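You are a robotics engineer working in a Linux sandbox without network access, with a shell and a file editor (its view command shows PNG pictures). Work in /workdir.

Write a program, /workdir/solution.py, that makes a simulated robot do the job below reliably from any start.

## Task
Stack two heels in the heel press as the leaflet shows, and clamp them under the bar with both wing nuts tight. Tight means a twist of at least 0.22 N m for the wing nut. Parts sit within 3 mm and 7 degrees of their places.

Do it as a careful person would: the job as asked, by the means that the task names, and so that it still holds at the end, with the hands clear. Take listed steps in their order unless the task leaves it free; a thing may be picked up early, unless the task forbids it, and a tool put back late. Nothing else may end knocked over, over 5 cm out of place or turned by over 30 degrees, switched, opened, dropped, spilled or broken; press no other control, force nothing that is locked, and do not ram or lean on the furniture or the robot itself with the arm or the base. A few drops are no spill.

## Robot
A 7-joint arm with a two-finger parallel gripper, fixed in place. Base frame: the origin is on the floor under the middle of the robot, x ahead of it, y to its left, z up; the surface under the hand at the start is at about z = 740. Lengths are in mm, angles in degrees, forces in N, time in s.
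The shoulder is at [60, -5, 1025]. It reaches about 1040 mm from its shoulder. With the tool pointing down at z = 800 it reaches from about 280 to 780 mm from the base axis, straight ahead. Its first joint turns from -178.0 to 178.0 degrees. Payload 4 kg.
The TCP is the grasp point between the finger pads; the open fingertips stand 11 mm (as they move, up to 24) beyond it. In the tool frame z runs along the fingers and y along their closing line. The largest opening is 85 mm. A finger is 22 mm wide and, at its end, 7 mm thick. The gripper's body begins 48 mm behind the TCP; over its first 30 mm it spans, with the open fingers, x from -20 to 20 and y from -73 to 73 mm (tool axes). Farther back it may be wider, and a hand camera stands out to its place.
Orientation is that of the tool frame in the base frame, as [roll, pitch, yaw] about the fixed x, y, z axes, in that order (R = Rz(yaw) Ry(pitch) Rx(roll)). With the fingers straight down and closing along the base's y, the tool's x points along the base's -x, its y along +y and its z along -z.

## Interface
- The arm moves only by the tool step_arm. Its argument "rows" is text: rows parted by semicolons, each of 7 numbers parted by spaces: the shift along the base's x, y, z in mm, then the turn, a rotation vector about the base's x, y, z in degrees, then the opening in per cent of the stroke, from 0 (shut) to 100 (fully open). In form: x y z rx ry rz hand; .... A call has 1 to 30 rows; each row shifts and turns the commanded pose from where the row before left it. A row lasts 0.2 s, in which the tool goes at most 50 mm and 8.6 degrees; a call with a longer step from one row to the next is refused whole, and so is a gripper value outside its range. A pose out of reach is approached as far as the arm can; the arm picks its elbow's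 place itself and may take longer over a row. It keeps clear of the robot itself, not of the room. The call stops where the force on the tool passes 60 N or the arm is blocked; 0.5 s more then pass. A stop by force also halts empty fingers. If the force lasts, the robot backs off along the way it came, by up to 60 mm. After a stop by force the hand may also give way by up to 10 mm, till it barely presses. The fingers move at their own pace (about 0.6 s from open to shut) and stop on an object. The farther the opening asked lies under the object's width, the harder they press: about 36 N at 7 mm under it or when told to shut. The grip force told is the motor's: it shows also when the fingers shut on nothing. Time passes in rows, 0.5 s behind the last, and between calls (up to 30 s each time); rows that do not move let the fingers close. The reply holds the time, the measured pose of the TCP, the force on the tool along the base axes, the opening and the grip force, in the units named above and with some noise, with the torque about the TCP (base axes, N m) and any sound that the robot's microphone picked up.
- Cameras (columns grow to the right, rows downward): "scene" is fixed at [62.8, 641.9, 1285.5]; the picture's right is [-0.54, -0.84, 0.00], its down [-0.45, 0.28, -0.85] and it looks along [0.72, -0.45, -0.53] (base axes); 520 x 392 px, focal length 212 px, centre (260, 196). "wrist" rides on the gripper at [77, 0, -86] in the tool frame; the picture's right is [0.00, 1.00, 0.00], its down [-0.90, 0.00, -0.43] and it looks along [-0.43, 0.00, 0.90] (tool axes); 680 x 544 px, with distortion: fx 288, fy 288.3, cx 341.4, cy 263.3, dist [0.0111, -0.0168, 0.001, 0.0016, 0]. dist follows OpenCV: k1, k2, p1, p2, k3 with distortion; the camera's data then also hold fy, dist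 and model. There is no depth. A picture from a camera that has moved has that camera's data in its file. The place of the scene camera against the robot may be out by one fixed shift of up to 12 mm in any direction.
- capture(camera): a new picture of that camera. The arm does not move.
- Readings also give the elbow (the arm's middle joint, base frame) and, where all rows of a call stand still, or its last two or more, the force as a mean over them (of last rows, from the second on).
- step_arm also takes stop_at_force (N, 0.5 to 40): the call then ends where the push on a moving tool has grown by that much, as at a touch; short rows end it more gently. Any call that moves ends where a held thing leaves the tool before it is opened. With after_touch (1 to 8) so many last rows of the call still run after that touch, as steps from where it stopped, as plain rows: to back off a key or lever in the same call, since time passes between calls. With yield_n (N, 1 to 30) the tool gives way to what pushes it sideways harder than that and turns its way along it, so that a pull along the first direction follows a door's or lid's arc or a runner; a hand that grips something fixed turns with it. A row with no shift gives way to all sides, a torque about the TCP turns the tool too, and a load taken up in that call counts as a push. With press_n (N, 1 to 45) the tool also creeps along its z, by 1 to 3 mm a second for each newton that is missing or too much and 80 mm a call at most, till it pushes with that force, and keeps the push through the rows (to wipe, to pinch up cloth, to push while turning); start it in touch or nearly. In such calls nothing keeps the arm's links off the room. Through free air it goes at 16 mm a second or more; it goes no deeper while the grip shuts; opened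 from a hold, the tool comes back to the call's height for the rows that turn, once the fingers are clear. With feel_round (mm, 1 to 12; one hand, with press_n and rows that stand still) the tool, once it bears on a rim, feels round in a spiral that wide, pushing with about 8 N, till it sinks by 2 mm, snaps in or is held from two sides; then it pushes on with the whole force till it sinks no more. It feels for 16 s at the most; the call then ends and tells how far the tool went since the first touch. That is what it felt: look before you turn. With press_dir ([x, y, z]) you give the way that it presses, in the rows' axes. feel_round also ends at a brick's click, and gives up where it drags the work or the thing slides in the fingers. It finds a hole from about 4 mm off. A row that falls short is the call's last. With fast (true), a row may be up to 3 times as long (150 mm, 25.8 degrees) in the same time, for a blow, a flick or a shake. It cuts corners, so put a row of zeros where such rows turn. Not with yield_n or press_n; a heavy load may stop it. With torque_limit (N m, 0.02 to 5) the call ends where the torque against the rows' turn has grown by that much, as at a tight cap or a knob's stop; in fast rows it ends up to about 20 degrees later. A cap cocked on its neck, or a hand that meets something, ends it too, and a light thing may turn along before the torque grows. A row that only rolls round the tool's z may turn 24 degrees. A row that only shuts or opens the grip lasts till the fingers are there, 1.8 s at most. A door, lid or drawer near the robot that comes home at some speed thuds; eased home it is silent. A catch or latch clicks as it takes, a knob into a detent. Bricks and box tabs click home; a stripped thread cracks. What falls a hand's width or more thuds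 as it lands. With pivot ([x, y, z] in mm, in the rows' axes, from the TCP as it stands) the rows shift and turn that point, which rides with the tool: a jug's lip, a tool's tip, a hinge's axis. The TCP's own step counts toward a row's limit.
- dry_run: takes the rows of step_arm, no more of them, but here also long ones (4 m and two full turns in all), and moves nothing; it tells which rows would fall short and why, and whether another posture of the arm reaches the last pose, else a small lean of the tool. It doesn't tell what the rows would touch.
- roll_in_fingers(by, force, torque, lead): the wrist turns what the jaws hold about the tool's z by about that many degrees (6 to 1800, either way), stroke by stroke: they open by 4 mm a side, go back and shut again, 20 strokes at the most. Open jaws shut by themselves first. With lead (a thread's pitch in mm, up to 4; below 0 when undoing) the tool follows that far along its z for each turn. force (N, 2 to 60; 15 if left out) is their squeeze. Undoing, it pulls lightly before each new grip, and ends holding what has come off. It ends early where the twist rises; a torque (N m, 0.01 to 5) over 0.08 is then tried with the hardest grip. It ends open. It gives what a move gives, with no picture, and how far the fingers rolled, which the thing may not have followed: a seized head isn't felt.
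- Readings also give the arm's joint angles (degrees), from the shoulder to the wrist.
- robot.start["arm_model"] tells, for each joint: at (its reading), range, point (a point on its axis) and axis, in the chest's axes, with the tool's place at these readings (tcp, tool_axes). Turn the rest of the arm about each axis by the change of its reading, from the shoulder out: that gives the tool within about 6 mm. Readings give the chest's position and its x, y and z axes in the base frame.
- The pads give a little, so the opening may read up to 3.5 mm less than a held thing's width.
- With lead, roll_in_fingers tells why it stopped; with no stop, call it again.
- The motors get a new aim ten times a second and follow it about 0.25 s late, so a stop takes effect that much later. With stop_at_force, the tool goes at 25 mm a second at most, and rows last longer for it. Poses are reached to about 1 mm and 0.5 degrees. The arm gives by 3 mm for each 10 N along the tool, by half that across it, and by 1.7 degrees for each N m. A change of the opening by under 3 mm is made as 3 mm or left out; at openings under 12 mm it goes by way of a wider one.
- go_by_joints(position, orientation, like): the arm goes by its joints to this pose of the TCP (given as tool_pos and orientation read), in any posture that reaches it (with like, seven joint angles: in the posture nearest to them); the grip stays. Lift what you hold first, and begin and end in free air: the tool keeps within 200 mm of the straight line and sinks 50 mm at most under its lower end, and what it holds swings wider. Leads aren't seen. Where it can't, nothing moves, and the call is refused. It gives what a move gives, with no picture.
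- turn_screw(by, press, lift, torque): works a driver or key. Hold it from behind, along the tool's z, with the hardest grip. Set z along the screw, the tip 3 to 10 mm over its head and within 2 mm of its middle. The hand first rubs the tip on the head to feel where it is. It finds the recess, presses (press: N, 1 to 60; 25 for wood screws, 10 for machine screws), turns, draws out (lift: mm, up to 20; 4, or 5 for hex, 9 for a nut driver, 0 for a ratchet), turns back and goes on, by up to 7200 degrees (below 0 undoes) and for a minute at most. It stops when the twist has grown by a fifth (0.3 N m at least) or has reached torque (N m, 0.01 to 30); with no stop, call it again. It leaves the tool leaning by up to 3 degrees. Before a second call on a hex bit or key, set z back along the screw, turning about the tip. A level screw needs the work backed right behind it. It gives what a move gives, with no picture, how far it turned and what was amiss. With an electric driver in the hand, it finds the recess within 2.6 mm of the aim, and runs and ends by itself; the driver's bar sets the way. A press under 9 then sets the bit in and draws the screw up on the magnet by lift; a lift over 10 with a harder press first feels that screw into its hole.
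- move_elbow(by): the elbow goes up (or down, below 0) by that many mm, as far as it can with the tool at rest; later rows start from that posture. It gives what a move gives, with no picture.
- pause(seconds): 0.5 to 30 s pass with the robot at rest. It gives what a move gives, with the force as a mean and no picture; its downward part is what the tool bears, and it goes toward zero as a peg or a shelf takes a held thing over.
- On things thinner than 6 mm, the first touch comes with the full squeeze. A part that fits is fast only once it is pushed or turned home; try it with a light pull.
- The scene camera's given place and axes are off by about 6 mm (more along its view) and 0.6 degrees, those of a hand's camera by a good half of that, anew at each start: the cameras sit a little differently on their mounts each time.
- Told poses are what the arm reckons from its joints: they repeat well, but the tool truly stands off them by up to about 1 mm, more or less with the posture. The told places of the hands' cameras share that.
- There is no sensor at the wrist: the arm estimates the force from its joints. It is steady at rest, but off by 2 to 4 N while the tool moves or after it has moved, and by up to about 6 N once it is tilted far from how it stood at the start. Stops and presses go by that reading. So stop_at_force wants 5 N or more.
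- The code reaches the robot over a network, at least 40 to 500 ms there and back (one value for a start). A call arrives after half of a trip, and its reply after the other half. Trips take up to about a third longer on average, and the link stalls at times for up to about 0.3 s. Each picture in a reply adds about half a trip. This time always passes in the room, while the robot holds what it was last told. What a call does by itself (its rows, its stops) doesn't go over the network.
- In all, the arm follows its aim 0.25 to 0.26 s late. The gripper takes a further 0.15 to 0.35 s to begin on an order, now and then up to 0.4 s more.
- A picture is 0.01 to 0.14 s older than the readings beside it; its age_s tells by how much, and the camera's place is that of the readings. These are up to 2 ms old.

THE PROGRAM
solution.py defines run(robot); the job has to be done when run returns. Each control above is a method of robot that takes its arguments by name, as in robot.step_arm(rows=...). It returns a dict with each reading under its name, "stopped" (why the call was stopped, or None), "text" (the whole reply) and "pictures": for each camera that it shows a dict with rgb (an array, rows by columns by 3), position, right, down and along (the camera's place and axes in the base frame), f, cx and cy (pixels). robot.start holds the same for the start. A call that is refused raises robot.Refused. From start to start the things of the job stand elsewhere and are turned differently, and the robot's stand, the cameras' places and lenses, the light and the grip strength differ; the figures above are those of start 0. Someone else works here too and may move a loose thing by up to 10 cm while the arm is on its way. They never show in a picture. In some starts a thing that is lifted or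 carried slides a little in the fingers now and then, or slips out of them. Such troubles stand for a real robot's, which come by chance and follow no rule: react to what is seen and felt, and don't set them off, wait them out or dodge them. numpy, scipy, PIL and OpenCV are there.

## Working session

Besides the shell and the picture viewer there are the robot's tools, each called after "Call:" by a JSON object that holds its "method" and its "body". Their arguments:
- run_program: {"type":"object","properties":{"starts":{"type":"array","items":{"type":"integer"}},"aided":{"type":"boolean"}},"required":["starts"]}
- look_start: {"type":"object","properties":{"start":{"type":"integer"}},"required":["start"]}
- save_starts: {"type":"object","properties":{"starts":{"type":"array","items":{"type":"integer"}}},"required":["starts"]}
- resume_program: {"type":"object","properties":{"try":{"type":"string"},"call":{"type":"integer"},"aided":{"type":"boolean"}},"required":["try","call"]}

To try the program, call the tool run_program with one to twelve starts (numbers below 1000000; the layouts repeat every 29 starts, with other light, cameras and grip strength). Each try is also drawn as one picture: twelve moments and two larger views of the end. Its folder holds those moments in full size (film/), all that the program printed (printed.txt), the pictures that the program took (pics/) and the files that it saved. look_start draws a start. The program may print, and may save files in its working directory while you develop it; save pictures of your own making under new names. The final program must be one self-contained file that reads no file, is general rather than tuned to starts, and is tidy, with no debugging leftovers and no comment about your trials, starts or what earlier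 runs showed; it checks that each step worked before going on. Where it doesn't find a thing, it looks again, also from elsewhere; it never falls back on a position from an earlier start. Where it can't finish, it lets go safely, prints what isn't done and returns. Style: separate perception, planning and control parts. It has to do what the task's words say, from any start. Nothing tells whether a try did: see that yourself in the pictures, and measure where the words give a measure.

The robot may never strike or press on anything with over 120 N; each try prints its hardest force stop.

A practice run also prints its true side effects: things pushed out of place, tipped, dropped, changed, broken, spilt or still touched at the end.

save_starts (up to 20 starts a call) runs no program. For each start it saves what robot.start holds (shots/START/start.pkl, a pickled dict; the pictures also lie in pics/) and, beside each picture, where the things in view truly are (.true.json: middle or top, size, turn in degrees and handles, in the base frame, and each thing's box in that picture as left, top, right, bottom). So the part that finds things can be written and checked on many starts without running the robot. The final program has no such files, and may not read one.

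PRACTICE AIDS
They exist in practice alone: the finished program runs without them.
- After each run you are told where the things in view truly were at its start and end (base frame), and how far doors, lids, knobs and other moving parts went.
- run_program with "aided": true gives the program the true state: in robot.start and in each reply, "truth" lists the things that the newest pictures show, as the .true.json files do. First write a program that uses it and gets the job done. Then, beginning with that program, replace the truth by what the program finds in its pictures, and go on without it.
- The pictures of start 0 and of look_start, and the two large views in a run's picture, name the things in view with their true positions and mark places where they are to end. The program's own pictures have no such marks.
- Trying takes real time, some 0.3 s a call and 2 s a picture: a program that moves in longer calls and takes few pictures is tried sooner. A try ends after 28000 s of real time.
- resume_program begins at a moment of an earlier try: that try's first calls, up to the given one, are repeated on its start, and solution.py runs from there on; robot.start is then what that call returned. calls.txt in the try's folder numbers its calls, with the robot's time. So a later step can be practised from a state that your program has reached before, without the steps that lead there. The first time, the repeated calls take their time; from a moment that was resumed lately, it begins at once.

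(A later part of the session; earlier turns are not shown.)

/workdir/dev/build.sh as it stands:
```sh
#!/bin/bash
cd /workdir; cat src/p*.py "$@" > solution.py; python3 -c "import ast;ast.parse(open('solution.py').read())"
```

Call:
{"method": "run_program", "body": {"starts": [20,21,22,23,24,25,26,27,28,1009]}}

```text
start 20: the program ran to its end; ended at 1467 s after 634 calls; force stops 0; side effects: none; picture: runs/051_start20/film.png
truly, at the start (base frame, mm): largest heel lift middle [797.0, 208.0, 744.0], turned -88.0 degrees; large heel lift middle [661.0, -141.0, 744.0], turned 152.0 degrees; medium heel lift middle [816.0, 514.0, 744.0], turned -51.0 degrees; small heel lift middle [726.0, -226.0, 744.0], turned 101.0 degrees; rubber heel tip middle [547.0, 486.0, 744.0], turned 86.0 degrees; largest heel lift middle [844.0, -131.0, 744.0], turned -75.0 degrees; large heel lift middle [658.0, 362.0, 744.0], turned 119.0 degrees; medium heel lift middle [555.0, 20.0, 744.0], turned -103.0 degrees; small heel lift middle [507.0, 377.0, 744.0], turned -95.0 degrees; rubber heel tip middle [761.0, -94.0, 744.0], turned -57.0 degrees; press bar middle [543.0, 195.0, 746.0], turned 68.0 degrees; wing nut middle [791.0, 66.0, 748.0], turned 118.0 degrees; wing nut middle [532.0, -269.0, 748.0], turned 122.0 degrees
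truly, at the end (base frame, mm): largest heel lift middle [687.0, 196.0, 760.0], turned -90.0 degrees; large heel lift middle [685.0, 104.0, 769.0], turned -90.0 degrees; medium heel lift middle [682.0, 103.0, 778.0], turned -90.0 degrees; small heel lift middle [681.0, 104.0, 787.0], turned -90.0 degrees; rubber heel tip middle [680.0, 104.0, 795.0], turned -90.0 degrees; largest heel lift middle [687.0, 104.0, 760.0], turned -90.0 degrees; large heel lift middle [685.0, 196.0, 769.0], turned -90.0 degrees; medium heel lift middle [683.0, 196.0, 778.0], turned -90.0 degrees; small heel lift middle [681.0, 196.0, 787.0], turned -90.0 degrees; rubber heel tip middle [679.0, 196.0, 795.0], turned -90.0 degrees; press bar middle [679.0, 149.0, 805.0], turned 90.0 degrees; wing nut middle [680.0, 42.0, 822.0], turned 54.0 degrees; wing nut middle [680.0, 258.0, 822.0], turned 112.0 degrees; heel leaflet middle [958.0, 164.0, 873.0], turned -92.0 degrees
Trouble: the small heel lift has slid in the fingers.
Trouble: the arm did not get through (stopped in row 9: the held thing left the tool; the commanded pose is now the measured one).
Trouble: the arm did not get through (stopped in row 23: the held thing left the tool; the commanded pose is now the measured one).
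Trouble: the arm did not get through (stopped in row 5: the held thing left the tool; the commanded pose is now the measured one).
Trouble: the arm did not get through (stopped in row 4: the held thing left the tool; the commanded pose is now the measured one).
Both heels are clamped, and both wing nuts are tight.

start 21: the program ran to its end; ended at 1654 s after 613 calls; force stops 0; side effects: none; picture: runs/051_start21/film.png
truly, at the start (base frame, mm): largest heel lift middle [652.0, -122.0, 744.0], turned 176.0 degrees; large heel lift middle [356.0, -754.0, 744.0], turned 149.0 degrees; medium heel lift middle [415.0, -193.0, 744.0], turned 163.0 degrees; small heel lift middle [266.0, -523.0, 744.0], turned -160.0 degrees; rubber heel tip middle [544.0, -326.0, 744.0], turned 163.0 degrees; largest heel lift middle [548.0, -635.0, 744.0], turned -88.0 degrees; large heel lift middle [473.0, -58.0, 744.0], turned 90.0 degrees; medium heel lift middle [244.0, -735.0, 744.0], turned 156.0 degrees; small heel lift middle [374.0, 19.0, 744.0], turned -79.0 degrees; rubber heel tip middle [540.0, -493.0, 744.0], turned -159.0 degrees; press bar middle [227.0, -155.0, 746.0], turned 87.0 degrees; wing nut middle [285.0, -381.0, 748.0], turned -74.0 degrees; wing nut middle [401.0, -615.0, 748.0], turned 126.0 degrees
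truly, at the end (base frame, mm): largest heel lift middle [437.0, -354.0, 760.0], turned -90.0 degrees; large heel lift middle [435.0, -447.0, 769.0], turned -90.0 degrees; medium heel lift middle [433.0, -355.0, 778.0], turned -90.0 degrees; small heel lift middle [430.0, -355.0, 787.0], turned -90.0 degrees; rubber heel tip middle [429.0, -354.0, 795.0], turned -90.0 degrees; largest heel lift middle [437.0, -446.0, 760.0], turned -90.0 degrees; large heel lift middle [435.0, -354.0, 769.0], turned -90.0 degrees; medium heel lift middle [433.0, -447.0, 778.0], turned -91.0 degrees; small heel lift middle [430.0, -447.0, 787.0], turned -90.0 degrees; rubber heel tip middle [429.0, -447.0, 795.0], turned -90.0 degrees; press bar middle [430.0, -401.0, 805.0], turned 90.0 degrees; wing nut middle [430.0, -292.0, 822.0], turned 125.0 degrees; wing nut middle [430.0, -508.0, 822.0], turned -53.0 degrees; heel leaflet middle [707.0, -488.0, 873.0], turned -90.0 degrees
Trouble: the arm did not get through (stopped in row 9: the held thing left the tool; the commanded pose is now the measured one).
Trouble: the arm did not get through (stopped in row 18: the held thing left the tool; the commanded pose is now the measured one).
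Trouble: the arm did not get through (stopped in row 7: the held thing left the tool; the commanded pose is now the measured one).
Trouble: the arm did not get through (stopped in row 13: the held thing left the tool; the commanded pose is now the measured one).
Both heels are clamped, and both wing nuts are tight.

start 22: the program ran to its end; ended at 1278 s after 533 calls; force stops 0; side effects: none; picture: runs/051_start22/film.png
truly, at the start (base frame, mm): largest heel lift middle [470.0, 155.0, 744.0], turned 26.0 degrees; large heel lift middle [553.0, -117.0, 744.0], turned 49.0 degrees; medium heel lift middle [758.0, 435.0, 744.0], turned 76.0 degrees; small heel lift middle [530.0, -236.0, 744.0], turned 18.0 degrees; rubber heel tip middle [526.0, 268.0, 744.0], turned -69.0 degrees; largest heel lift middle [811.0, -122.0, 744.0], turned -64.0 degrees; large heel lift middle [634.0, 410.0, 744.0], turned 40.0 degrees; medium heel lift middle [476.0, 62.0, 744.0], turned 11.0 degrees; small heel lift middle [544.0, 429.0, 744.0], turned -130.0 degrees; rubber heel tip middle [480.0, -36.0, 744.0], turned 15.0 degrees; press bar middle [577.0, 82.0, 746.0], turned 105.0 degrees; wing nut middle [797.0, 94.0, 748.0], turned -61.0 degrees; wing nut middle [746.0, 8.0, 748.0], turned 75.0 degrees
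truly, at the end (base frame, mm): largest heel lift middle [687.0, 146.0, 760.0], turned -90.0 degrees; large heel lift middle [685.0, 54.0, 769.0], turned -90.0 degrees; medium heel lift middle [683.0, 54.0, 778.0], turned -90.0 degrees; small heel lift middle [680.0, 146.0, 787.0], turned -90.0 degrees; rubber heel tip middle [679.0, 54.0, 795.0], turned -90.0 degrees; largest heel lift middle [687.0, 53.0, 760.0], turned -90.0 degrees; large heel lift middle [685.0, 146.0, 769.0], turned -90.0 degrees; medium heel lift middle [683.0, 146.0, 778.0], turned -91.0 degrees; small heel lift middle [680.0, 53.0, 787.0], turned -90.0 degrees; rubber heel tip middle [679.0, 146.0, 795.0], turned -90.0 degrees; press bar middle [679.0, 100.0, 805.0], turned -90.0 degrees; wing nut middle [680.0, 208.0, 822.0], turned 153.0 degrees; wing nut middle [680.0, -8.0, 822.0], turned -154.0 degrees; heel leaflet middle [968.0, 81.0, 873.0], turned -89.0 degrees
Trouble: the fingers met something beside the largest heel lift.
Both heels are clamped, and both wing nuts are tight.

start 23: the program ran to its end; ended at 241 s after 107 calls; force stops 0; side effects: hl lift1 is still touched; picture: runs/051_start23/film.png
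truly, at the start (base frame, mm): largest heel lift middle [67.0, 688.0, 744.0], turned -36.0 degrees; large heel lift middle [447.0, 126.0, 744.0], turned -39.0 degrees; medium heel lift middle [63.0, 802.0, 744.0], turned 167.0 degrees; small heel lift middle [460.0, 351.0, 744.0], turned 162.0 degrees; rubber heel tip middle [30.0, 479.0, 744.0], turned 63.0 degrees; largest heel lift middle [511.0, 453.0, 744.0], turned -38.0 degrees; large heel lift middle [161.0, 841.0, 744.0], turned -71.0 degrees; medium heel lift middle [646.0, 369.0, 744.0], turned 102.0 degrees; small heel lift middle [94.0, 527.0, 744.0], turned 46.0 degrees; rubber heel tip middle [622.0, 267.0, 744.0], turned -15.0 degrees; press bar middle [322.0, 271.0, 746.0], turned 109.0 degrees; wing nut middle [167.0, 665.0, 748.0], turned 29.0 degrees; wing nut middle [343.0, 580.0, 748.0], turned -153.0 degrees; heel cushion middle [754.0, 69.0, 748.0], turned -45.0 degrees
truly, at the end (base frame, mm): largest heel lift middle [341.0, 489.0, 760.0], turned -45.0 degrees; large heel lift middle [274.0, 552.0, 769.0], turned -45.0 degrees; medium heel lift middle [63.0, 802.0, 744.0], turned 167.0 degrees; small heel lift middle [460.0, 351.0, 744.0], turned 162.0 degrees; rubber heel tip middle [30.0, 479.0, 744.0], turned 63.0 degrees; large heel lift middle [141.0, 918.0, 848.0], turned -70.0 degrees; medium heel lift middle [646.0, 369.0, 744.0], turned 102.0 degrees; small heel lift middle [94.0, 527.0, 744.0], turned 46.0 degrees; rubber heel tip middle [622.0, 267.0, 744.0], turned -15.0 degrees; press bar middle [322.0, 271.0, 746.0], turned 109.0 degrees; wing nut middle [167.0, 665.0, 748.0], turned 29.0 degrees; wing nut middle [343.0, 580.0, 748.0], turned -153.0 degrees; right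 jig template middle [-123.0, 960.0, 769.0], turned 45.0 degrees; heel leaflet middle [512.0, 687.0, 873.0], turned -50.0 degrees
Trouble: the arm did not get through (it fell short).
Trouble: the fingers did not shut on the large heel lift as they should.
Trouble: no clear way was found for the hand.
Trouble: no clear way was found for the hand.
Trouble: no clear way was found for the hand.
Trouble: no clear way was found for the hand.
Trouble: no clear way was found for the hand.
Trouble: no clear way was found for the hand.
Trouble: no clear way was found for the hand.
Not done: fit the large heel lift on the right; fit the medium heel lift on the left; fit the medium heel lift on the right; fit the small heel lift on the left; fit the small heel lift on the right; fit the rubber heel tip on the left; fit the rubber heel tip on the right; fit the press bar; fit the wing nut on the left; fit the wing nut on the right; tighten the wing nuts.

start 24: the program ran to its end; ended at 1362 s after 525 calls; force stops 0; side effects: none; picture: runs/051_start24/film.png
truly, at the start (base frame, mm): largest heel lift middle [502.0, 297.0, 744.0], turned -4.0 degrees; large heel lift middle [510.0, 167.0, 744.0], turned 127.0 degrees; medium heel lift middle [681.0, 333.0, 744.0], turned -27.0 degrees; small heel lift middle [728.0, -30.0, 744.0], turned 6.0 degrees; rubber heel tip middle [773.0, 344.0, 744.0], turned 139.0 degrees; largest heel lift middle [726.0, -146.0, 744.0], turned -95.0 degrees; large heel lift middle [556.0, 397.0, 744.0], turned -167.0 degrees; medium heel lift middle [464.0, -143.0, 744.0], turned 129.0 degrees; small heel lift middle [470.0, 392.0, 744.0], turned 107.0 degrees; rubber heel tip middle [435.0, -15.0, 744.0],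 turned 74.0 degrees; press bar middle [726.0, 154.0, 746.0], turned -86.0 degrees; wing nut middle [519.0, -25.0, 748.0], turned 48.0 degrees; wing nut middle [598.0, -249.0, 748.0], turned -131.0 degrees
truly, at the end (base frame, mm): largest heel lift middle [637.0, 4.0, 760.0], turned -90.0 degrees; large heel lift middle [635.0, 4.0, 769.0], turned -90.0 degrees; medium heel lift middle [633.0, 97.0, 778.0], turned -90.0 degrees; small heel lift middle [630.0, 4.0, 787.0], turned -90.0 degrees; rubber heel tip middle [629.0, 4.0, 795.0], turned -90.0 degrees; largest heel lift middle [637.0, 95.0, 760.0], turned -90.0 degrees; large heel lift middle [635.0, 95.0, 769.0], turned -90.0 degrees; medium heel lift middle [633.0, 4.0, 778.0], turned -90.0 degrees; small heel lift middle [630.0, 97.0, 787.0], turned -90.0 degrees; rubber heel tip middle [629.0, 97.0, 795.0], turned -90.0 degrees; press bar middle [630.0, 50.0, 805.0], turned -90.0 degrees; wing nut middle [630.0, 158.0, 822.0], turned -167.0 degrees; wing nut middle [630.0, -58.0, 822.0], turned -165.0 degrees; heel leaflet middle [922.0, 12.0, 873.0], turned -101.0 degrees
Trouble: the fingers did not shut on the wing nut as they should.
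Both heels are clamped, and both wing nuts are tight.

start 25: the program ran to its end; ended at 1495 s after 569 calls; force stops 0; side effects: none; picture: runs/051_start25/film.png
truly, at the start (base frame, mm): largest heel lift middle [739.0, 217.0, 744.0], turned -93.0 degrees; large heel lift middle [624.0, -232.0, 744.0], turned -168.0 degrees; medium heel lift middle [716.0, 324.0, 744.0], turned 150.0 degrees; small heel lift middle [647.0, -332.0, 744.0], turned -72.0 degrees; rubber heel tip middle [738.0, 77.0, 744.0], turned -74.0 degrees; largest heel lift middle [732.0, -270.0, 744.0], turned -71.0 degrees; large heel lift middle [544.0, 422.0, 744.0], turned -8.0 degrees; medium heel lift middle [438.0, -112.0, 744.0], turned -177.0 degrees; small heel lift middle [455.0, 321.0, 744.0], turned -151.0 degrees; rubber heel tip middle [512.0, -394.0, 744.0], turned -165.0 degrees; press bar middle [471.0, 90.0, 746.0], turned -97.0 degrees; wing nut middle [529.0, -75.0, 748.0], turned 77.0 degrees; wing nut middle [659.0, -155.0, 748.0], turned 148.0 degrees
truly, at the end (base frame, mm): largest heel lift middle [637.0, -46.0, 760.0], turned -90.0 degrees; large heel lift middle [635.0, 46.0, 769.0], turned -90.0 degrees; medium heel lift middle [633.0, 46.0, 778.0], turned -90.0 degrees; small heel lift middle [631.0, -46.0, 787.0], turned -90.0 degrees; rubber heel tip middle [629.0, 46.0, 795.0], turned -90.0 degrees; largest heel lift middle [637.0, 46.0, 760.0], turned -89.0 degrees; large heel lift middle [635.0, -46.0, 769.0], turned -90.0 degrees; medium heel lift middle [633.0, -47.0, 778.0], turned -90.0 degrees; small heel lift middle [630.0, 46.0, 787.0], turned -90.0 degrees; rubber heel tip middle [629.0, -47.0, 795.0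], turned -90.0 degrees; press bar middle [629.0, -1.0, 805.0], turned 90.0 degrees; wing nut middle [630.0, 108.0, 822.0], turned -162.0 degrees; wing nut middle [630.0, -108.0, 822.0], turned -19.0 degrees; heel leaflet middle [919.0, -41.0, 873.0], turned -79.0 degrees
Trouble: the large heel lift did not go down into its place.
Trouble: the fingers did not shut on the small heel lift as they should.
Trouble: the rubber heel tip has slid in the fingers.
Trouble: the arm did not get through (stopped in row 6: the held thing left the tool; the commanded pose is now the measured one).
Both heels are clamped, and both wing nuts are tight.

start 26: the program ran to its end; ended at 1290 s after 505 calls; force stops 0; side effects: none; picture: runs/051_start26/film.png
truly, at the start (base frame, mm): largest heel lift middle [779.0, 109.0, 744.0], turned 70.0 degrees; large heel lift middle [537.0, -259.0, 744.0], turned 177.0 degrees; medium heel lift middle [722.0, 230.0, 744.0], turned -76.0 degrees; small heel lift middle [774.0, -4.0, 744.0], turned -1.0 degrees; rubber heel tip middle [544.0, 388.0, 744.0], turned -65.0 degrees; largest heel lift middle [814.0, -305.0, 744.0], turned -78.0 degrees; large heel lift middle [651.0, 387.0, 744.0], turned 55.0 degrees; medium heel lift middle [683.0, -221.0, 744.0], turned 141.0 degrees; small heel lift middle [854.0, 362.0, 744.0], turned 95.0 degrees; rubber heel tip middle [532.0, -339.0, 744.0], turned 20.0 degrees; press bar middle [565.0, 9.0, 746.0], turned 85.0 degrees; wing nut middle [569.0, 261.0, 748.0], turned -47.0 degrees; wing nut middle [621.0, -334.0, 748.0], turned 84.0 degrees
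truly, at the end (base frame, mm): largest heel lift middle [687.0, 46.0, 760.0], turned -90.0 degrees; large heel lift middle [685.0, -46.0, 769.0], turned -90.0 degrees; medium heel lift middle [683.0, -46.0, 778.0], turned -90.0 degrees; small heel lift middle [680.0, 46.0, 787.0], turned -89.0 degrees; rubber heel tip middle [679.0, -46.0, 795.0], turned -90.0 degrees; largest heel lift middle [687.0, -46.0, 760.0], turned -90.0 degrees; large heel lift middle [685.0, 46.0, 769.0], turned -90.0 degrees; medium heel lift middle [683.0, 46.0, 778.0], turned -90.0 degrees; small heel lift middle [681.0, -46.0, 787.0], turned -90.0 degrees; rubber heel tip middle [679.0, 46.0, 795.0], turned -90.0 degrees; press bar middle [679.0, 0.0, 805.0], turned 90.0 degrees; wing nut middle [680.0, 108.0, 822.0], turned -172.0 degrees; wing nut middle [680.0, -108.0, 822.0], turned -170.0 degrees; heel leaflet middle [962.0, 57.0, 873.0], turned -83.0 degrees
Both heels are clamped, and both wing nuts are tight.

start 27: the program ran to its end; ended at 1311 s after 539 calls; force stops 0; side effects: none; picture: runs/051_start27/film.png
truly, at the start (base frame, mm): largest heel lift middle [672.0, 284.0, 744.0], turned 13.0 degrees; large heel lift middle [558.0, -315.0, 744.0], turned 58.0 degrees; medium heel lift middle [839.0, 341.0, 744.0], turned 63.0 degrees; small heel lift middle [762.0, -85.0, 744.0], turned 88.0 degrees; rubber heel tip middle [550.0, -122.0, 744.0], turned 91.0 degrees; largest heel lift middle [694.0, -265.0, 744.0], turned -104.0 degrees; large heel lift middle [547.0, 397.0, 744.0], turned -79.0 degrees; medium heel lift middle [558.0, -202.0, 744.0], turned -92.0 degrees; small heel lift middle [851.0, 244.0, 744.0], turned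 59.0 degrees; rubber heel tip middle [711.0, -173.0, 744.0], turned -179.0 degrees; press bar middle [548.0, 99.0, 746.0], turned 95.0 degrees; wing nut middle [550.0, 319.0, 748.0], turned 82.0 degrees; wing nut middle [492.0, -199.0, 748.0], turned -116.0 degrees
truly, at the end (base frame, mm): largest heel lift middle [686.0, 3.0, 760.0], turned -90.0 degrees; large heel lift middle [684.0, 3.0, 769.0], turned -91.0 degrees; medium heel lift middle [682.0, 3.0, 778.0], turned -90.0 degrees; small heel lift middle [680.0, 4.0, 787.0], turned -90.0 degrees; rubber heel tip middle [679.0, 3.0, 795.0], turned -90.0 degrees; largest heel lift middle [686.0, 96.0, 760.0], turned -90.0 degrees; large heel lift middle [685.0, 96.0, 769.0], turned -90.0 degrees; medium heel lift middle [682.0, 96.0, 778.0], turned -90.0 degrees; small heel lift middle [680.0, 96.0, 787.0], turned -90.0 degrees; rubber heel tip middle [679.0, 97.0, 795.0], turned -90.0 degrees; press bar middle [679.0, 50.0, 805.0], turned 90.0 degrees; wing nut middle [680.0, 158.0, 822.0], turned 107.0 degrees; wing nut middle [680.0, -58.0, 822.0], turned 172.0 degrees; heel leaflet middle [932.0, -66.0, 873.0], turned -94.0 degrees
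Trouble: the arm did not get through (stopped in row 7: the held thing left the tool; the commanded pose is now the measured one).
Both heels are clamped, and both wing nuts are tight.

start 28: the program ran to its end; ended at 1438 s after 567 calls; force stops 0; side effects: none; picture: runs/051_start28/film.png
truly, at the start (base frame, mm): largest heel lift middle [596.0, 231.0, 744.0], turned -69.0 degrees; large heel lift middle [500.0, -106.0, 744.0], turned 142.0 degrees; medium heel lift middle [713.0, 310.0, 744.0], turned 169.0 degrees; small heel lift middle [554.0, -199.0, 744.0], turned 29.0 degrees; rubber heel tip middle [568.0, 352.0, 744.0], turned 106.0 degrees; largest heel lift middle [717.0, -307.0, 744.0], turned -118.0 degrees; large heel lift middle [715.0, 194.0, 744.0], turned -3.0 degrees; medium heel lift middle [466.0, -207.0, 744.0], turned -166.0 degrees; small heel lift middle [480.0, 350.0, 744.0], turned 17.0 degrees; rubber heel tip middle [576.0, -344.0, 744.0], turned -123.0 degrees; press bar middle [481.0, 87.0, 746.0], turned -83.0 degrees; wing nut middle [737.0, 76.0, 748.0], turned -3.0 degrees; wing nut middle [707.0, -1.0, 748.0], turned -141.0 degrees
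truly, at the end (base frame, mm): largest heel lift middle [637.0, 46.0, 760.0], turned -90.0 degrees; large heel lift middle [635.0, 46.0, 769.0], turned -90.0 degrees; medium heel lift middle [633.0, -46.0, 778.0], turned -90.0 degrees; small heel lift middle [630.0, -47.0, 787.0], turned -90.0 degrees; rubber heel tip middle [629.0, -46.0, 795.0], turned -90.0 degrees; largest heel lift middle [637.0, -47.0, 760.0], turned -90.0 degrees; large heel lift middle [635.0, -47.0, 769.0], turned -90.0 degrees; medium heel lift middle [633.0, 46.0, 778.0], turned -90.0 degrees; small heel lift middle [630.0, 46.0, 787.0], turned -88.0 degrees; rubber heel tip middle [629.0, 46.0, 795.0], turned -90.0 degrees; press bar middle [629.0, -1.0, 805.0], turned -90.0 degrees; wing nut middle [630.0, 108.0, 822.0], turned 123.0 degrees; wing nut middle [630.0, -108.0, 822.0], turned -154.0 degrees; heel leaflet middle [899.0, 45.0, 873.0], turned -92.0 degrees
Trouble: the arm did not get through (stopped in row 8: the held thing left the tool; the commanded pose is now the measured one).
Trouble: the medium heel lift was not made out in the fingers.
Trouble: the arm did not get through (stopped in row 12: the held thing left the tool; the commanded pose is now the measured one).
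Both heels are clamped, and both wing nuts are tight.

start 1009: the program ran to its end; ended at 1375 s after 541 calls; force stops 0; side effects: none; picture: runs/051_start1009/film.png
truly, at the start (base frame, mm): largest heel lift middle [67.0, 688.0, 744.0], turned -36.0 degrees; large heel lift middle [447.0, 126.0, 744.0], turned -39.0 degrees; medium heel lift middle [63.0, 802.0, 744.0], turned 167.0 degrees; small heel lift middle [460.0, 351.0, 744.0], turned 162.0 degrees; rubber heel tip middle [30.0, 479.0, 744.0], turned 63.0 degrees; largest heel lift middle [511.0, 453.0, 744.0], turned -38.0 degrees; large heel lift middle [161.0, 841.0, 744.0], turned -71.0 degrees; medium heel lift middle [646.0, 369.0, 744.0], turned 102.0 degrees; small heel lift middle [94.0, 527.0, 744.0], turned 46.0 degrees; rubber heel tip middle [622.0, 267.0, 744.0], turned -15.0 degrees; press bar middle [322.0, 271.0, 746.0], turned 109.0 degrees; wing nut middle [167.0, 665.0, 748.0], turned 29.0 degrees; wing nut middle [343.0, 580.0, 748.0], turned -153.0 degrees
truly, at the end (base frame, mm): largest heel lift middle [276.0, 554.0, 760.0], turned -45.0 degrees; large heel lift middle [274.0, 553.0, 769.0], turned -45.0 degrees; medium heel lift middle [338.0, 486.0, 778.0], turned -45.0 degrees; small heel lift middle [336.0, 484.0, 787.0], turned -44.0 degrees; rubber heel tip middle [335.0, 483.0, 795.0], turned -44.0 degrees; largest heel lift middle [341.0, 489.0, 760.0], turned -45.0 degrees; large heel lift middle [340.0, 487.0, 769.0], turned -45.0 degrees; medium heel lift middle [273.0, 551.0, 778.0], turned -45.0 degrees; small heel lift middle [271.0, 549.0, 787.0], turned -45.0 degrees; rubber heel tip middle [270.0, 548.0, 795.0],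 turned -45.0 degrees; press bar middle [303.0, 516.0, 805.0], turned 135.0 degrees; wing nut middle [227.0, 593.0, 822.0], turned 149.0 degrees; wing nut middle [380.0, 440.0, 822.0], turned 116.0 degrees; heel leaflet middle [512.0, 687.0, 873.0], turned -50.0 degrees
Both heels are clamped, and both wing nuts are tight.
```

View /workdir/runs/051_start23/film.png

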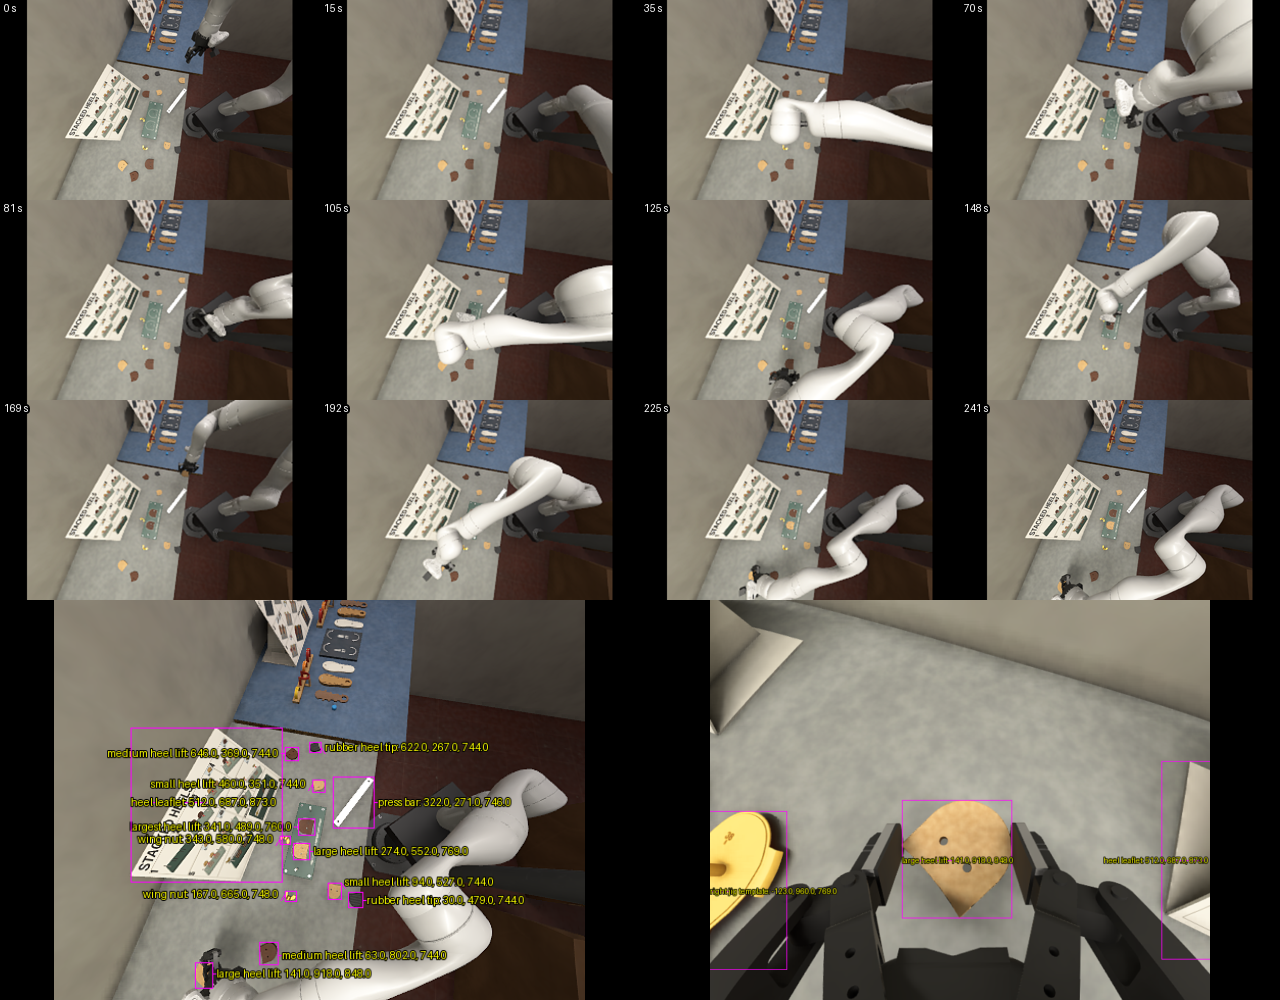

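```bash
cd /workdir; tail -42 runs/051_start23/calls.txt | tr '\n' ';'; sed -n 1,44p src/p2_planning.py; sed -n '/    def look_from/,/    def turn_nut/p' src/p4_job.py
```

```text
66 152.2 s capture;67 158.7 s step_arm;68 158.9 s capture;69 160.9 s step_arm;70 162.5 s step_arm;71 164.7 s step_arm;72 166.1 s step_arm;73 168.6 s step_arm;74 168.7 s capture;75 173.3 s step_arm;76 173.4 s capture;77 175.0 s step_arm;78 180.3 s step_arm;79 181.5 s step_arm;80 183.7 s step_arm;81 183.8 s capture;82 185.2 s step_arm;83 191.9 s step_arm;84 192.1 s capture;85 194.2 s step_arm;86 195.9 s step_arm;87 198.1 s step_arm;88 199.4 s step_arm;89 200.8 s step_arm;90 202.1 s step_arm;91 204.5 s step_arm;92 209.2 s step_arm;93 209.4 s capture;94 213.8 s step_arm;95 218.9 s step_arm;96 219.0 s capture;97 221.4 s step_arm;98 223.1 s step_arm;99 225.3 s step_arm;100 227.2 s step_arm;101 229.7 s step_arm;102 231.6 s step_arm;103 233.4 s step_arm;104 235.3 s step_arm;105 237.2 s step_arm;106 239.1 s step_arm;107 240.9 s step_arm;

# ======================================================================================
# Planning
# ======================================================================================

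UPPER_ARM, FOREARM, WRIST_TO_TCP = 420.8, 314.4, 309.5
ROAMING_Z = 1080.0
HOPELESS = 30.0  # The doubt of a grip that cannot do what it is meant for.


def arm_demands(tool):
    """What a tool pose asks of the arm with its elbow up: stretch, joints 1, 2 and 4, the wrist's bend and twist."""
    wrist = apply(tool, (0, 0, -WRIST_TO_TCP)) - SHOULDER
    span = np.linalg.norm(wrist)
    q1 = np.degrees(np.arctan2(wrist[1], wrist[0]))
    q4 = np.arccos(np.clip((span ** 2 - UPPER_ARM ** 2 - FOREARM ** 2) / (2 * UPPER_ARM * FOREARM), -1, 1))
    q2 = np.degrees(np.arccos(wrist[2] / span) - np.arcsin(np.clip(FOREARM * np.sin(q4) / span, -1, 1)))
    forearm = (turn(z=q1) @ turn(y=q2 + np.degrees(q4)))[:3, 2]
    bend = np.degrees(np.arccos(np.clip(forearm @ tool[:3, 2], -1, 1)))
    return span, q1, q2, np.degrees(q4), bend, wrap(yaw_of(tool @ DOWN) - q1)


def twist_of(tool):
    return arm_demands(tool)[5]


def reachable(tool, slack=0.0):
    span, *_, bend, twist = arm_demands(tool)
    return 295 - slack < span < UPPER_ARM + FOREARM - 14 + slack and bend < 102 + slack and abs(twist) < 150 + slack


def strain(tool):
    """How far a pose is from the arm's easiest: about 1 for a quarter turn of the wrist."""
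    span, *_, bend, twist = arm_demands(tool)
    return (twist / 90) ** 2 + (max(0, bend - 60) / 30) ** 2 + (max(0, span - 680) / 40) ** 2


def posture(tool):
    """Joint angles, with the elbow up, for a pose in which the fingers point about downward."""
    _, q1, q2, q4, bend, twist = arm_demands(tool)
    return [q1, q2, 0.0, q4, 0.0, bend, twist]


    def look_from(self, pose):
        """The view from a pose, or None if the hand cannot get there."""
        route = plan_route(self.scene, self.arm.aim, pose, self.arm.opening)
        if route is None:
            return None
        try:
            self.arm.travel(route)
        except Trouble as trouble:
            print(f"Trouble: {trouble}.")
            return None
        return self.arm.look()

    def note_parts(self, view):
        """Add the missing parts that a view shows lying free; returns the colours and places of those that do not."""
        scene, doubtful = self.scene, []

        def allowed(point):
            return scene.in_sight(view.eye, point, on_bench=True) and all(
                np.linalg.norm(point - part.middle) > 18 for part in scene.loose)

        colours = {kind.colour for kind in scene.missing()}
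        for part in find_parts(view, [kind for kind in KINDS if kind.colour in colours], allowed, scene.floor):
            if not scene.lies_free(part):
                doubtful.append((part.kind.colour, part.middle))
            elif part.kind in scene.missing():
                scene.add(part)
        return doubtful

    def check_parts(self, view, place):
        """Update the loose parts about a place that a view should show, and forget those that it does not."""
        scene = self.scene
        for part in list(scene.loose):
            if np.linalg.norm(part.middle[:2] - place[:2]) < 200 and view.sees(apply(part.pose, part.kind.hull)).all():
                pose = None if part.askew else find_again(view, part, scene.floor)
                if pose is None:
                    scene.loose.remove(part)
                else:
                    part.pose = pose

    def look_around(self, point):
        """Close views of a place from several sides."""
        return list(filter(None, map(self.look_from, viewpoints(self.scene, point))))

    def inspect(self, colour, point):
        """Look closely for a missing part of a colour, however it lies; it may even have fallen into its place."""
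        scene = self.scene
        kinds = [kind for kind in scene.missing() if kind.colour == colour]
        views = self.look_around(point) if kinds else []
        if len(views) < 2:
            return
        if scene.due.kind in kinds and scene.due.kind is not NUT and is_in_place(views, scene.due):
            scene.placed.append(scene.due)
            return
        part = find_fallen(views, kinds, point, scene.known, scene.floor)
        if part is not None:
            scene.add(part)

    def search(self, points):
        """Look down on a first point, then on further ones and all over the bench until all parts are accounted for.

        If none is missing at first, something may have been moved. Last of all, the press is looked at closely.
        """
        scene, inspected = self.scene, []
        complete = not scene.missing()
        places = [apply(scene.press, (x, y, 0)) for x, y in SEARCH + OVERVIEW]
        for index, place in enumerate([*points, *places]):
            if not scene.missing() and (index or not points):
                return
            view = self.look_from(overlook(place))
            if view is None:
                continue
            if complete:
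                self.check_parts(view, place)
            suspects = self.note_parts(view)
            for kind in scene.missing():
                marks = [point for point in stains(view, kind.colour, scene.known, scene.floor)
                         if scene.in_sight(view.eye, point, on_bench=False)]
                marks.sort(key=lambda point: np.linalg.norm(point[:2] - place[:2]))
                if kind is BAR and index <= len(points):
                    marks = [place]
                suspects += [(kind.colour, point) for point in marks[:2]]
            for colour, point in suspects:
                if all(colour != other or np.linalg.norm(point[:2] - done[:2]) > 30 for other, done in inspected):
                    inspected.append((colour, point))
                    self.inspect(colour, point)
        for kind, side in STEPS:
            if kind in scene.missing():
                self.inspect(kind.colour, scene.place_of(kind, side)[:3, 3])

    # ---- Handling parts ----

    def go_over(self, goal):
        """Travel to above a tool pose."""
        arm, load = self.arm, self.load
        carried = None if load is None else apply(load.held, load.part.kind.hull)
        route = plan_route(self.scene, arm.aim, goal, arm.opening, carried)
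        if route is None:
            raise Trouble("no clear way was found for the hand")
        arm.travel(route)

    def rise(self):
        arm = self.arm
        if arm.aim[2, 3] < self.scene.travel_z - 5:
            first = between(arm.aim, raised(arm.aim, 5), 2.5)
            arm.travel(first + between(first[-1], at_height(arm.aim, self.scene.travel_z), 20))

    def right_wrist(self):
        """A wrist that has flipped over comes back when the elbow is raised with the hand stretched out."""
        heading = azimuth(self.scene.press[:3, 3])
        point = apply(level(*SHOULDER[:2], 0, heading), (580, 0, self.scene.travel_z + 70))
        self.go_over(tool_pose(point, heading, 55))
        self.arm.raise_elbow()
        self.arm.move(tool_pose(point, heading))

    def measure(self, grip):
        """Look closely at a resting part from above a grip, and also from other sides if that is not enough.

        One view is never enough for a nut, whose ways of resting look alike from above.
        """
        arm, scene, part = self.arm, self.scene, grip.part
        arm.work_fingers(grip.opening)
        self.go_over(hover_for(scene, grip.tool))
        view = arm.look()
        pose = None if part.kind is NUT else find_again(view, part, scene.floor)
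        if pose is not None:
            part.pose = pose
            part.flipped = part.kind is TIP and is_flipped(view, part)
        else:
            views, others = [view] + self.look_around(part.middle), [each for each in scene.known if each is not part]
            found = find_fallen(views, [part.kind], part.middle, others, scene.floor, expected=True)
            if found is None:
                scene.loose.remove(part)
                raise Trouble(f"the {part.kind.name} is not where it was seen")
            vars(part).update(vars(found))
        if part.kind in LIFTS and not part.askew:
            self.check_grain(view, part)

    def check_grain(self, view, part):
        """All lifts are laid out with the same grain on top; one that was lost and shows another has turned over."""
        grain = grain_of(view, part)
        part.flipped = not part.tracked and grains_differ(grain, self.top_grain)
        if not part.flipped:
            self.top_grain = self.top_grain + grain

    def take(self, grip):
        """Grip a part and lift it."""
        arm, scene, part, tool = self.arm, self.scene, grip.part, grip.tool
        arm.work_fingers(grip.opening)
        self.go_over(backed(tool, 20))
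        arm.move(backed(tool, 20))
        if arm.feel(tool, 8) > 2.5:
            raise Trouble(f"the fingers met something beside the {part.kind.name}")
        arm.work_fingers(0 if grip.pinch.rough else max(0, grip.pinch.width - 9))
        if not (1.5 if grip.pinch.rough else grip.pinch.width - 5) < arm.opening < grip.pinch.width + 3:
            raise Trouble(f"the fingers did not shut on the {part.kind.name} as they should")
        held = inverse(arm.pose) @ part.pose
        held = shift(y=-apply(held, grip.pinch.point)[1]) @ held
        self.load = Load(part, grip.pinch, held, held, grip.rest)
        scene.loose.remove(part)
        self.rise()

    def drag(self, grip):
        """Press the shut fingertips on a part, draw it along the bench and look where it has got to."""
        arm, part = self.arm, grip.part
        arm.work_fingers(0)
        self.go_over(grip.tool)
        arm.move(raised(grip.tool, 15))
        if not 0.5 < arm.feel(raised(grip.tool, -10), 6, 1.0) < 20:
            raise Trouble(f"the fingertips did not come down on the {part.kind.name}")
        arm.lean(-4.5)
        arm.feel(shift(*grip.way) @ arm.aim, 15, 3.0)
        self.rise()
        self.scene.loose.remove(part)
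        self.search([part.middle + grip.way])

    def see_load(self):
        """Check that the part has not slid in the fingers; returns whether it was made out there.

        A heel's layer was measured better on the bench than it can be in the hand.
        """
        load, view = self.load, self.arm.look()
        fit = fit_held(view, load.part.kind, view.tool @ load.held, load.pinch)
        seen, pinch = inverse(view.tool) @ fit.pose, shift(*load.pinch.point)
        moves = [difference(before @ pinch, seen @ pinch) for before in (load.held, load.seen)]
        if any(np.linalg.norm(move[:3]) > 2.4 or np.linalg.norm(move[3:]) > 4 for move in moves):
            load.held = shift(z=3) @ load.held
            raise Trouble(f"the {load.part.kind.name} has slid in the fingers")
        if fit.support > 0.6:
            load.seen = seen
            load.held = load.held if load.part.kind in LAYERS else seen
        return fit.support > 0.45

    def carry_over(self, place):
        """Bring the held part over a place; returns the tool's pose for putting it there."""
        self.go_over(self.load.tool_for(place))
        if not self.see_load():
            raise Trouble(f"the {self.load.part.kind.name} was not made out in the fingers")
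        return self.load.tool_for(place)

    def let_go(self, opening):
        """Open the fingers and draw them back."""
        arm, self.load = self.arm, None
        arm.work_fingers(opening)
        if abs(arm.aim[2, 1]) > 0.2:
            arm.move(backed(arm.aim, 30), 5)
        self.rise()

    def lower_load(self, pose):
        """Bring the held part down on the bench; returns whether it met nothing on the way.

        In a rough pinch, it may hang lower than it lay.
        """
        tool, sag = self.load.tool_for(pose), 18 * self.load.pinch.rough
        self.go_over(tool)
        self.arm.move(raised(tool, 22 + sag))
        return self.arm.feel(raised(tool, -6), 6, 1.5) < 12 + sag

    def set_down(self):
        """Set the held part down at a free spot of the bench; if it drops over there, look how it has come to lie.

        Where there is no such spot, it goes back to where it came from.
        """
        scene, load, taken = self.scene, self.load, []
        for _ in range(3):
            plan = plan_set_down(scene, load.part, load.held, load.pinch.width, load.rest, taken)
            if plan is None:
                break
            pose, opening = plan
            if self.lower_load(pose):
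                self.let_go(opening)
                part = replace(load.part, pose=pose)
                if part.askew or load.pinch.rough or (part.kind is not NUT and slant_of(pose) > 1):
                    self.search([part.middle])
                else:
                    scene.add(part)
                return
            taken.append(pose[:3, 3])
            self.rise()
        self.lower_load(load.part.pose)
        self.let_go(load.pinch.width + 6)
        raise Trouble(f"no free spot was found for the {load.part.kind.name}")

    def seat(self, place):
        """Lower the held part over the pins or studs into its place, and check it there."""
        arm, scene, load = self.arm, self.scene, self.load
        kind = load.part.kind
        if kind is BAR:
            place = min((place, place @ turn(z=180)), key=lambda pose: strain(load.tool_for(pose)))
        entry = scene.press[2, 3] + (STUD_HEIGHT if kind is BAR else PIN_HEIGHT) - place[2, 3]
        for aside in (0, 1.3, -1.3):
            tool = self.carry_over(place) @ shift(aside)
            arm.move(raised(tool, entry + 5))
            if arm.feel(raised(tool, -6), 10, 2.0) - 6 < 2.3:
                break
            self.rise()
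        else:
            raise Trouble(f"the {kind.name} did not go down into its place")
        self.let_go(load.pinch.width + 10)
        if not is_in_place([arm.look()], scene.due):
            raise Trouble(f"the {kind.name} is not seen in its place")
        scene.placed.append(scene.due)

    def check_heels(self):
        """Before the bar covers them, see that both tips are still on their pins."""
        scene = self.scene
        views = self.look_around(scene.press[:3, 3])
        for part in [part for part in scene.placed if part.kind is TIP]:
            if views and not is_in_place(views, part):
                scene.placed.remove(part)
        if TIP in scene.missing():
            raise Trouble("a heel tip is no longer in its place")

    # ---- The wing nuts ----

    def start_nut(self, stud):
        """Set the held nut on a stud, give it half a turn and try it with a light pull."""
        arm, load = self.arm, self.load
        place = min((stud @ turn(z=yaw) for yaw in range(0, 360, 5)),
                    key=lambda pose: abs(twist_of(load.tool_for(pose)) - 50))
        for _ in range(3):
            tool = self.carry_over(place)
            arm.move(raised(tool, 5))
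            arm.feel(raised(tool, -8), 6, 0.7)
            arm.lean(-3.5)
            arm.twist([screwed(arm.aim, stud, angle) for angle in np.linspace(7.5, 180, 24)], 0.45)
            height = arm.pose[2, 3]
            arm.lean(6.5)
            if arm.pose[2, 3] - height < 1.0:
                arm.lean(height - arm.aim[2, 3])
                pose = level(*stud[:2, 3], stud[2, 3] - CAUGHT_DEPTH, yaw_of(arm.pose @ load.held))
                self.scene.placed.append(Part(NUT, pose))
                self.load = None
                arm.work_fingers(NUT.SPAN + 12)
                self.rise()
                return
            self.rise()
        raise Trouble("the wing nut did not catch on its stud")

    def grip_hub(self, nut):
        """Take a nut on its stud by the hub, coming round clockwise so that the wrist's friction is taken up."""
        arm, tool = self.arm, hub_grip(nut.pose)
        lead_in = screwed(tool, nut.pose, -5)
        arm.work_fingers(NUT.SPAN + 12)
        if distance(arm.aim, tool) > 10:
            self.rise()
            self.go_over(lead_in)
            arm.move(raised(lead_in, 20))
            if arm.feel(lead_in, 8) > 2.5:
                raise Trouble("the fingers met something beside a wing nut")
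            arm.move(tool)
        else:
            back = twist_of(lead_in) - twist_of(arm.aim)
            arm.travel(between(arm.aim, lead_in, laps=round((back - wrap(back)) / 360)) + [tool])
        arm.work_fingers(2 * NUT.RADIUS - 9)
        if not -4 < arm.opening - 2 * NUT.RADIUS < 6:
            nut.pose = nut.pose @ turn(z=-50)
            raise Trouble("the fingers did not shut on a wing nut's hub")
        return tool

    def turn_nut(self, nut, angle, pace, slip=0.0):
```

```bash
cd /workdir; dev/build.sh dev/hooks.py
```

```text
(no output)
```

Call:
{"method": "run_program", "body": {"starts": [23]}}

```text
start 23: the program ran to its end; ended at 1532 s after 662 calls; force stops 0; side effects: none; picture: runs/052_start23/film.png
truly, at the start (base frame, mm): largest heel lift middle [67.0, 688.0, 744.0], turned -36.0 degrees; large heel lift middle [447.0, 126.0, 744.0], turned -39.0 degrees; medium heel lift middle [63.0, 802.0, 744.0], turned 167.0 degrees; small heel lift middle [460.0, 351.0, 744.0], turned 162.0 degrees; rubber heel tip middle [30.0, 479.0, 744.0], turned 63.0 degrees; largest heel lift middle [511.0, 453.0, 744.0], turned -38.0 degrees; large heel lift middle [161.0, 841.0, 744.0], turned -71.0 degrees; medium heel lift middle [646.0, 369.0, 744.0], turned 102.0 degrees; small heel lift middle [94.0, 527.0, 744.0], turned 46.0 degrees; rubber heel tip middle [622.0, 267.0, 744.0], turned -15.0 degrees; press bar middle [322.0, 271.0, 746.0], turned 109.0 degrees; wing nut middle [167.0, 665.0, 748.0], turned 29.0 degrees; wing nut middle [343.0, 580.0, 748.0], turned -153.0 degrees; heel cushion middle [754.0, 69.0, 748.0], turned -45.0 degrees
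truly, at the end (base frame, mm): largest heel lift middle [341.0, 488.0, 760.0], turned -45.0 degrees; large heel lift middle [274.0, 553.0, 769.0], turned -45.0 degrees; medium heel lift middle [337.0, 486.0, 778.0], turned -45.0 degrees; small heel lift middle [271.0, 549.0, 787.0], turned -46.0 degrees; rubber heel tip middle [336.0, 482.0, 795.0], turned -45.0 degrees; largest heel lift middle [276.0, 554.0, 760.0], turned -45.0 degrees; large heel lift middle [339.0, 486.0, 769.0], turned -45.0 degrees; medium heel lift middle [273.0, 551.0, 778.0], turned -46.0 degrees; small heel lift middle [336.0, 484.0, 787.0], turned -45.0 degrees; rubber heel tip middle [270.0, 548.0, 795.0], turned -45.0 degrees; press bar middle [304.0, 515.0, 805.0], turned 135.0 degrees; wing nut middle [227.0, 593.0, 822.0], turned 179.0 degrees; wing nut middle [380.0, 440.0, 822.0], turned 46.0 degrees; heel leaflet middle [512.0, 687.0, 873.0], turned -50.0 degrees
Trouble: the arm did not get through (stopped in row 7: the held thing left the tool; the commanded pose is now the measured one).
Trouble: the arm did not get through (stopped in row 14: the held thing left the tool; the commanded pose is now the measured one).
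Trouble: the arm did not get through (stopped in row 10: the held thing left the tool; the commanded pose is now the measured one).
Trouble: the small heel lift did not go down into its place.
Trouble: the arm did not get through (stopped in row 8: the held thing left the tool; the commanded pose is now the measured one).
Trouble: the wing nut has slid in the fingers.
Both heels are clamped, and both wing nuts are tight.
```

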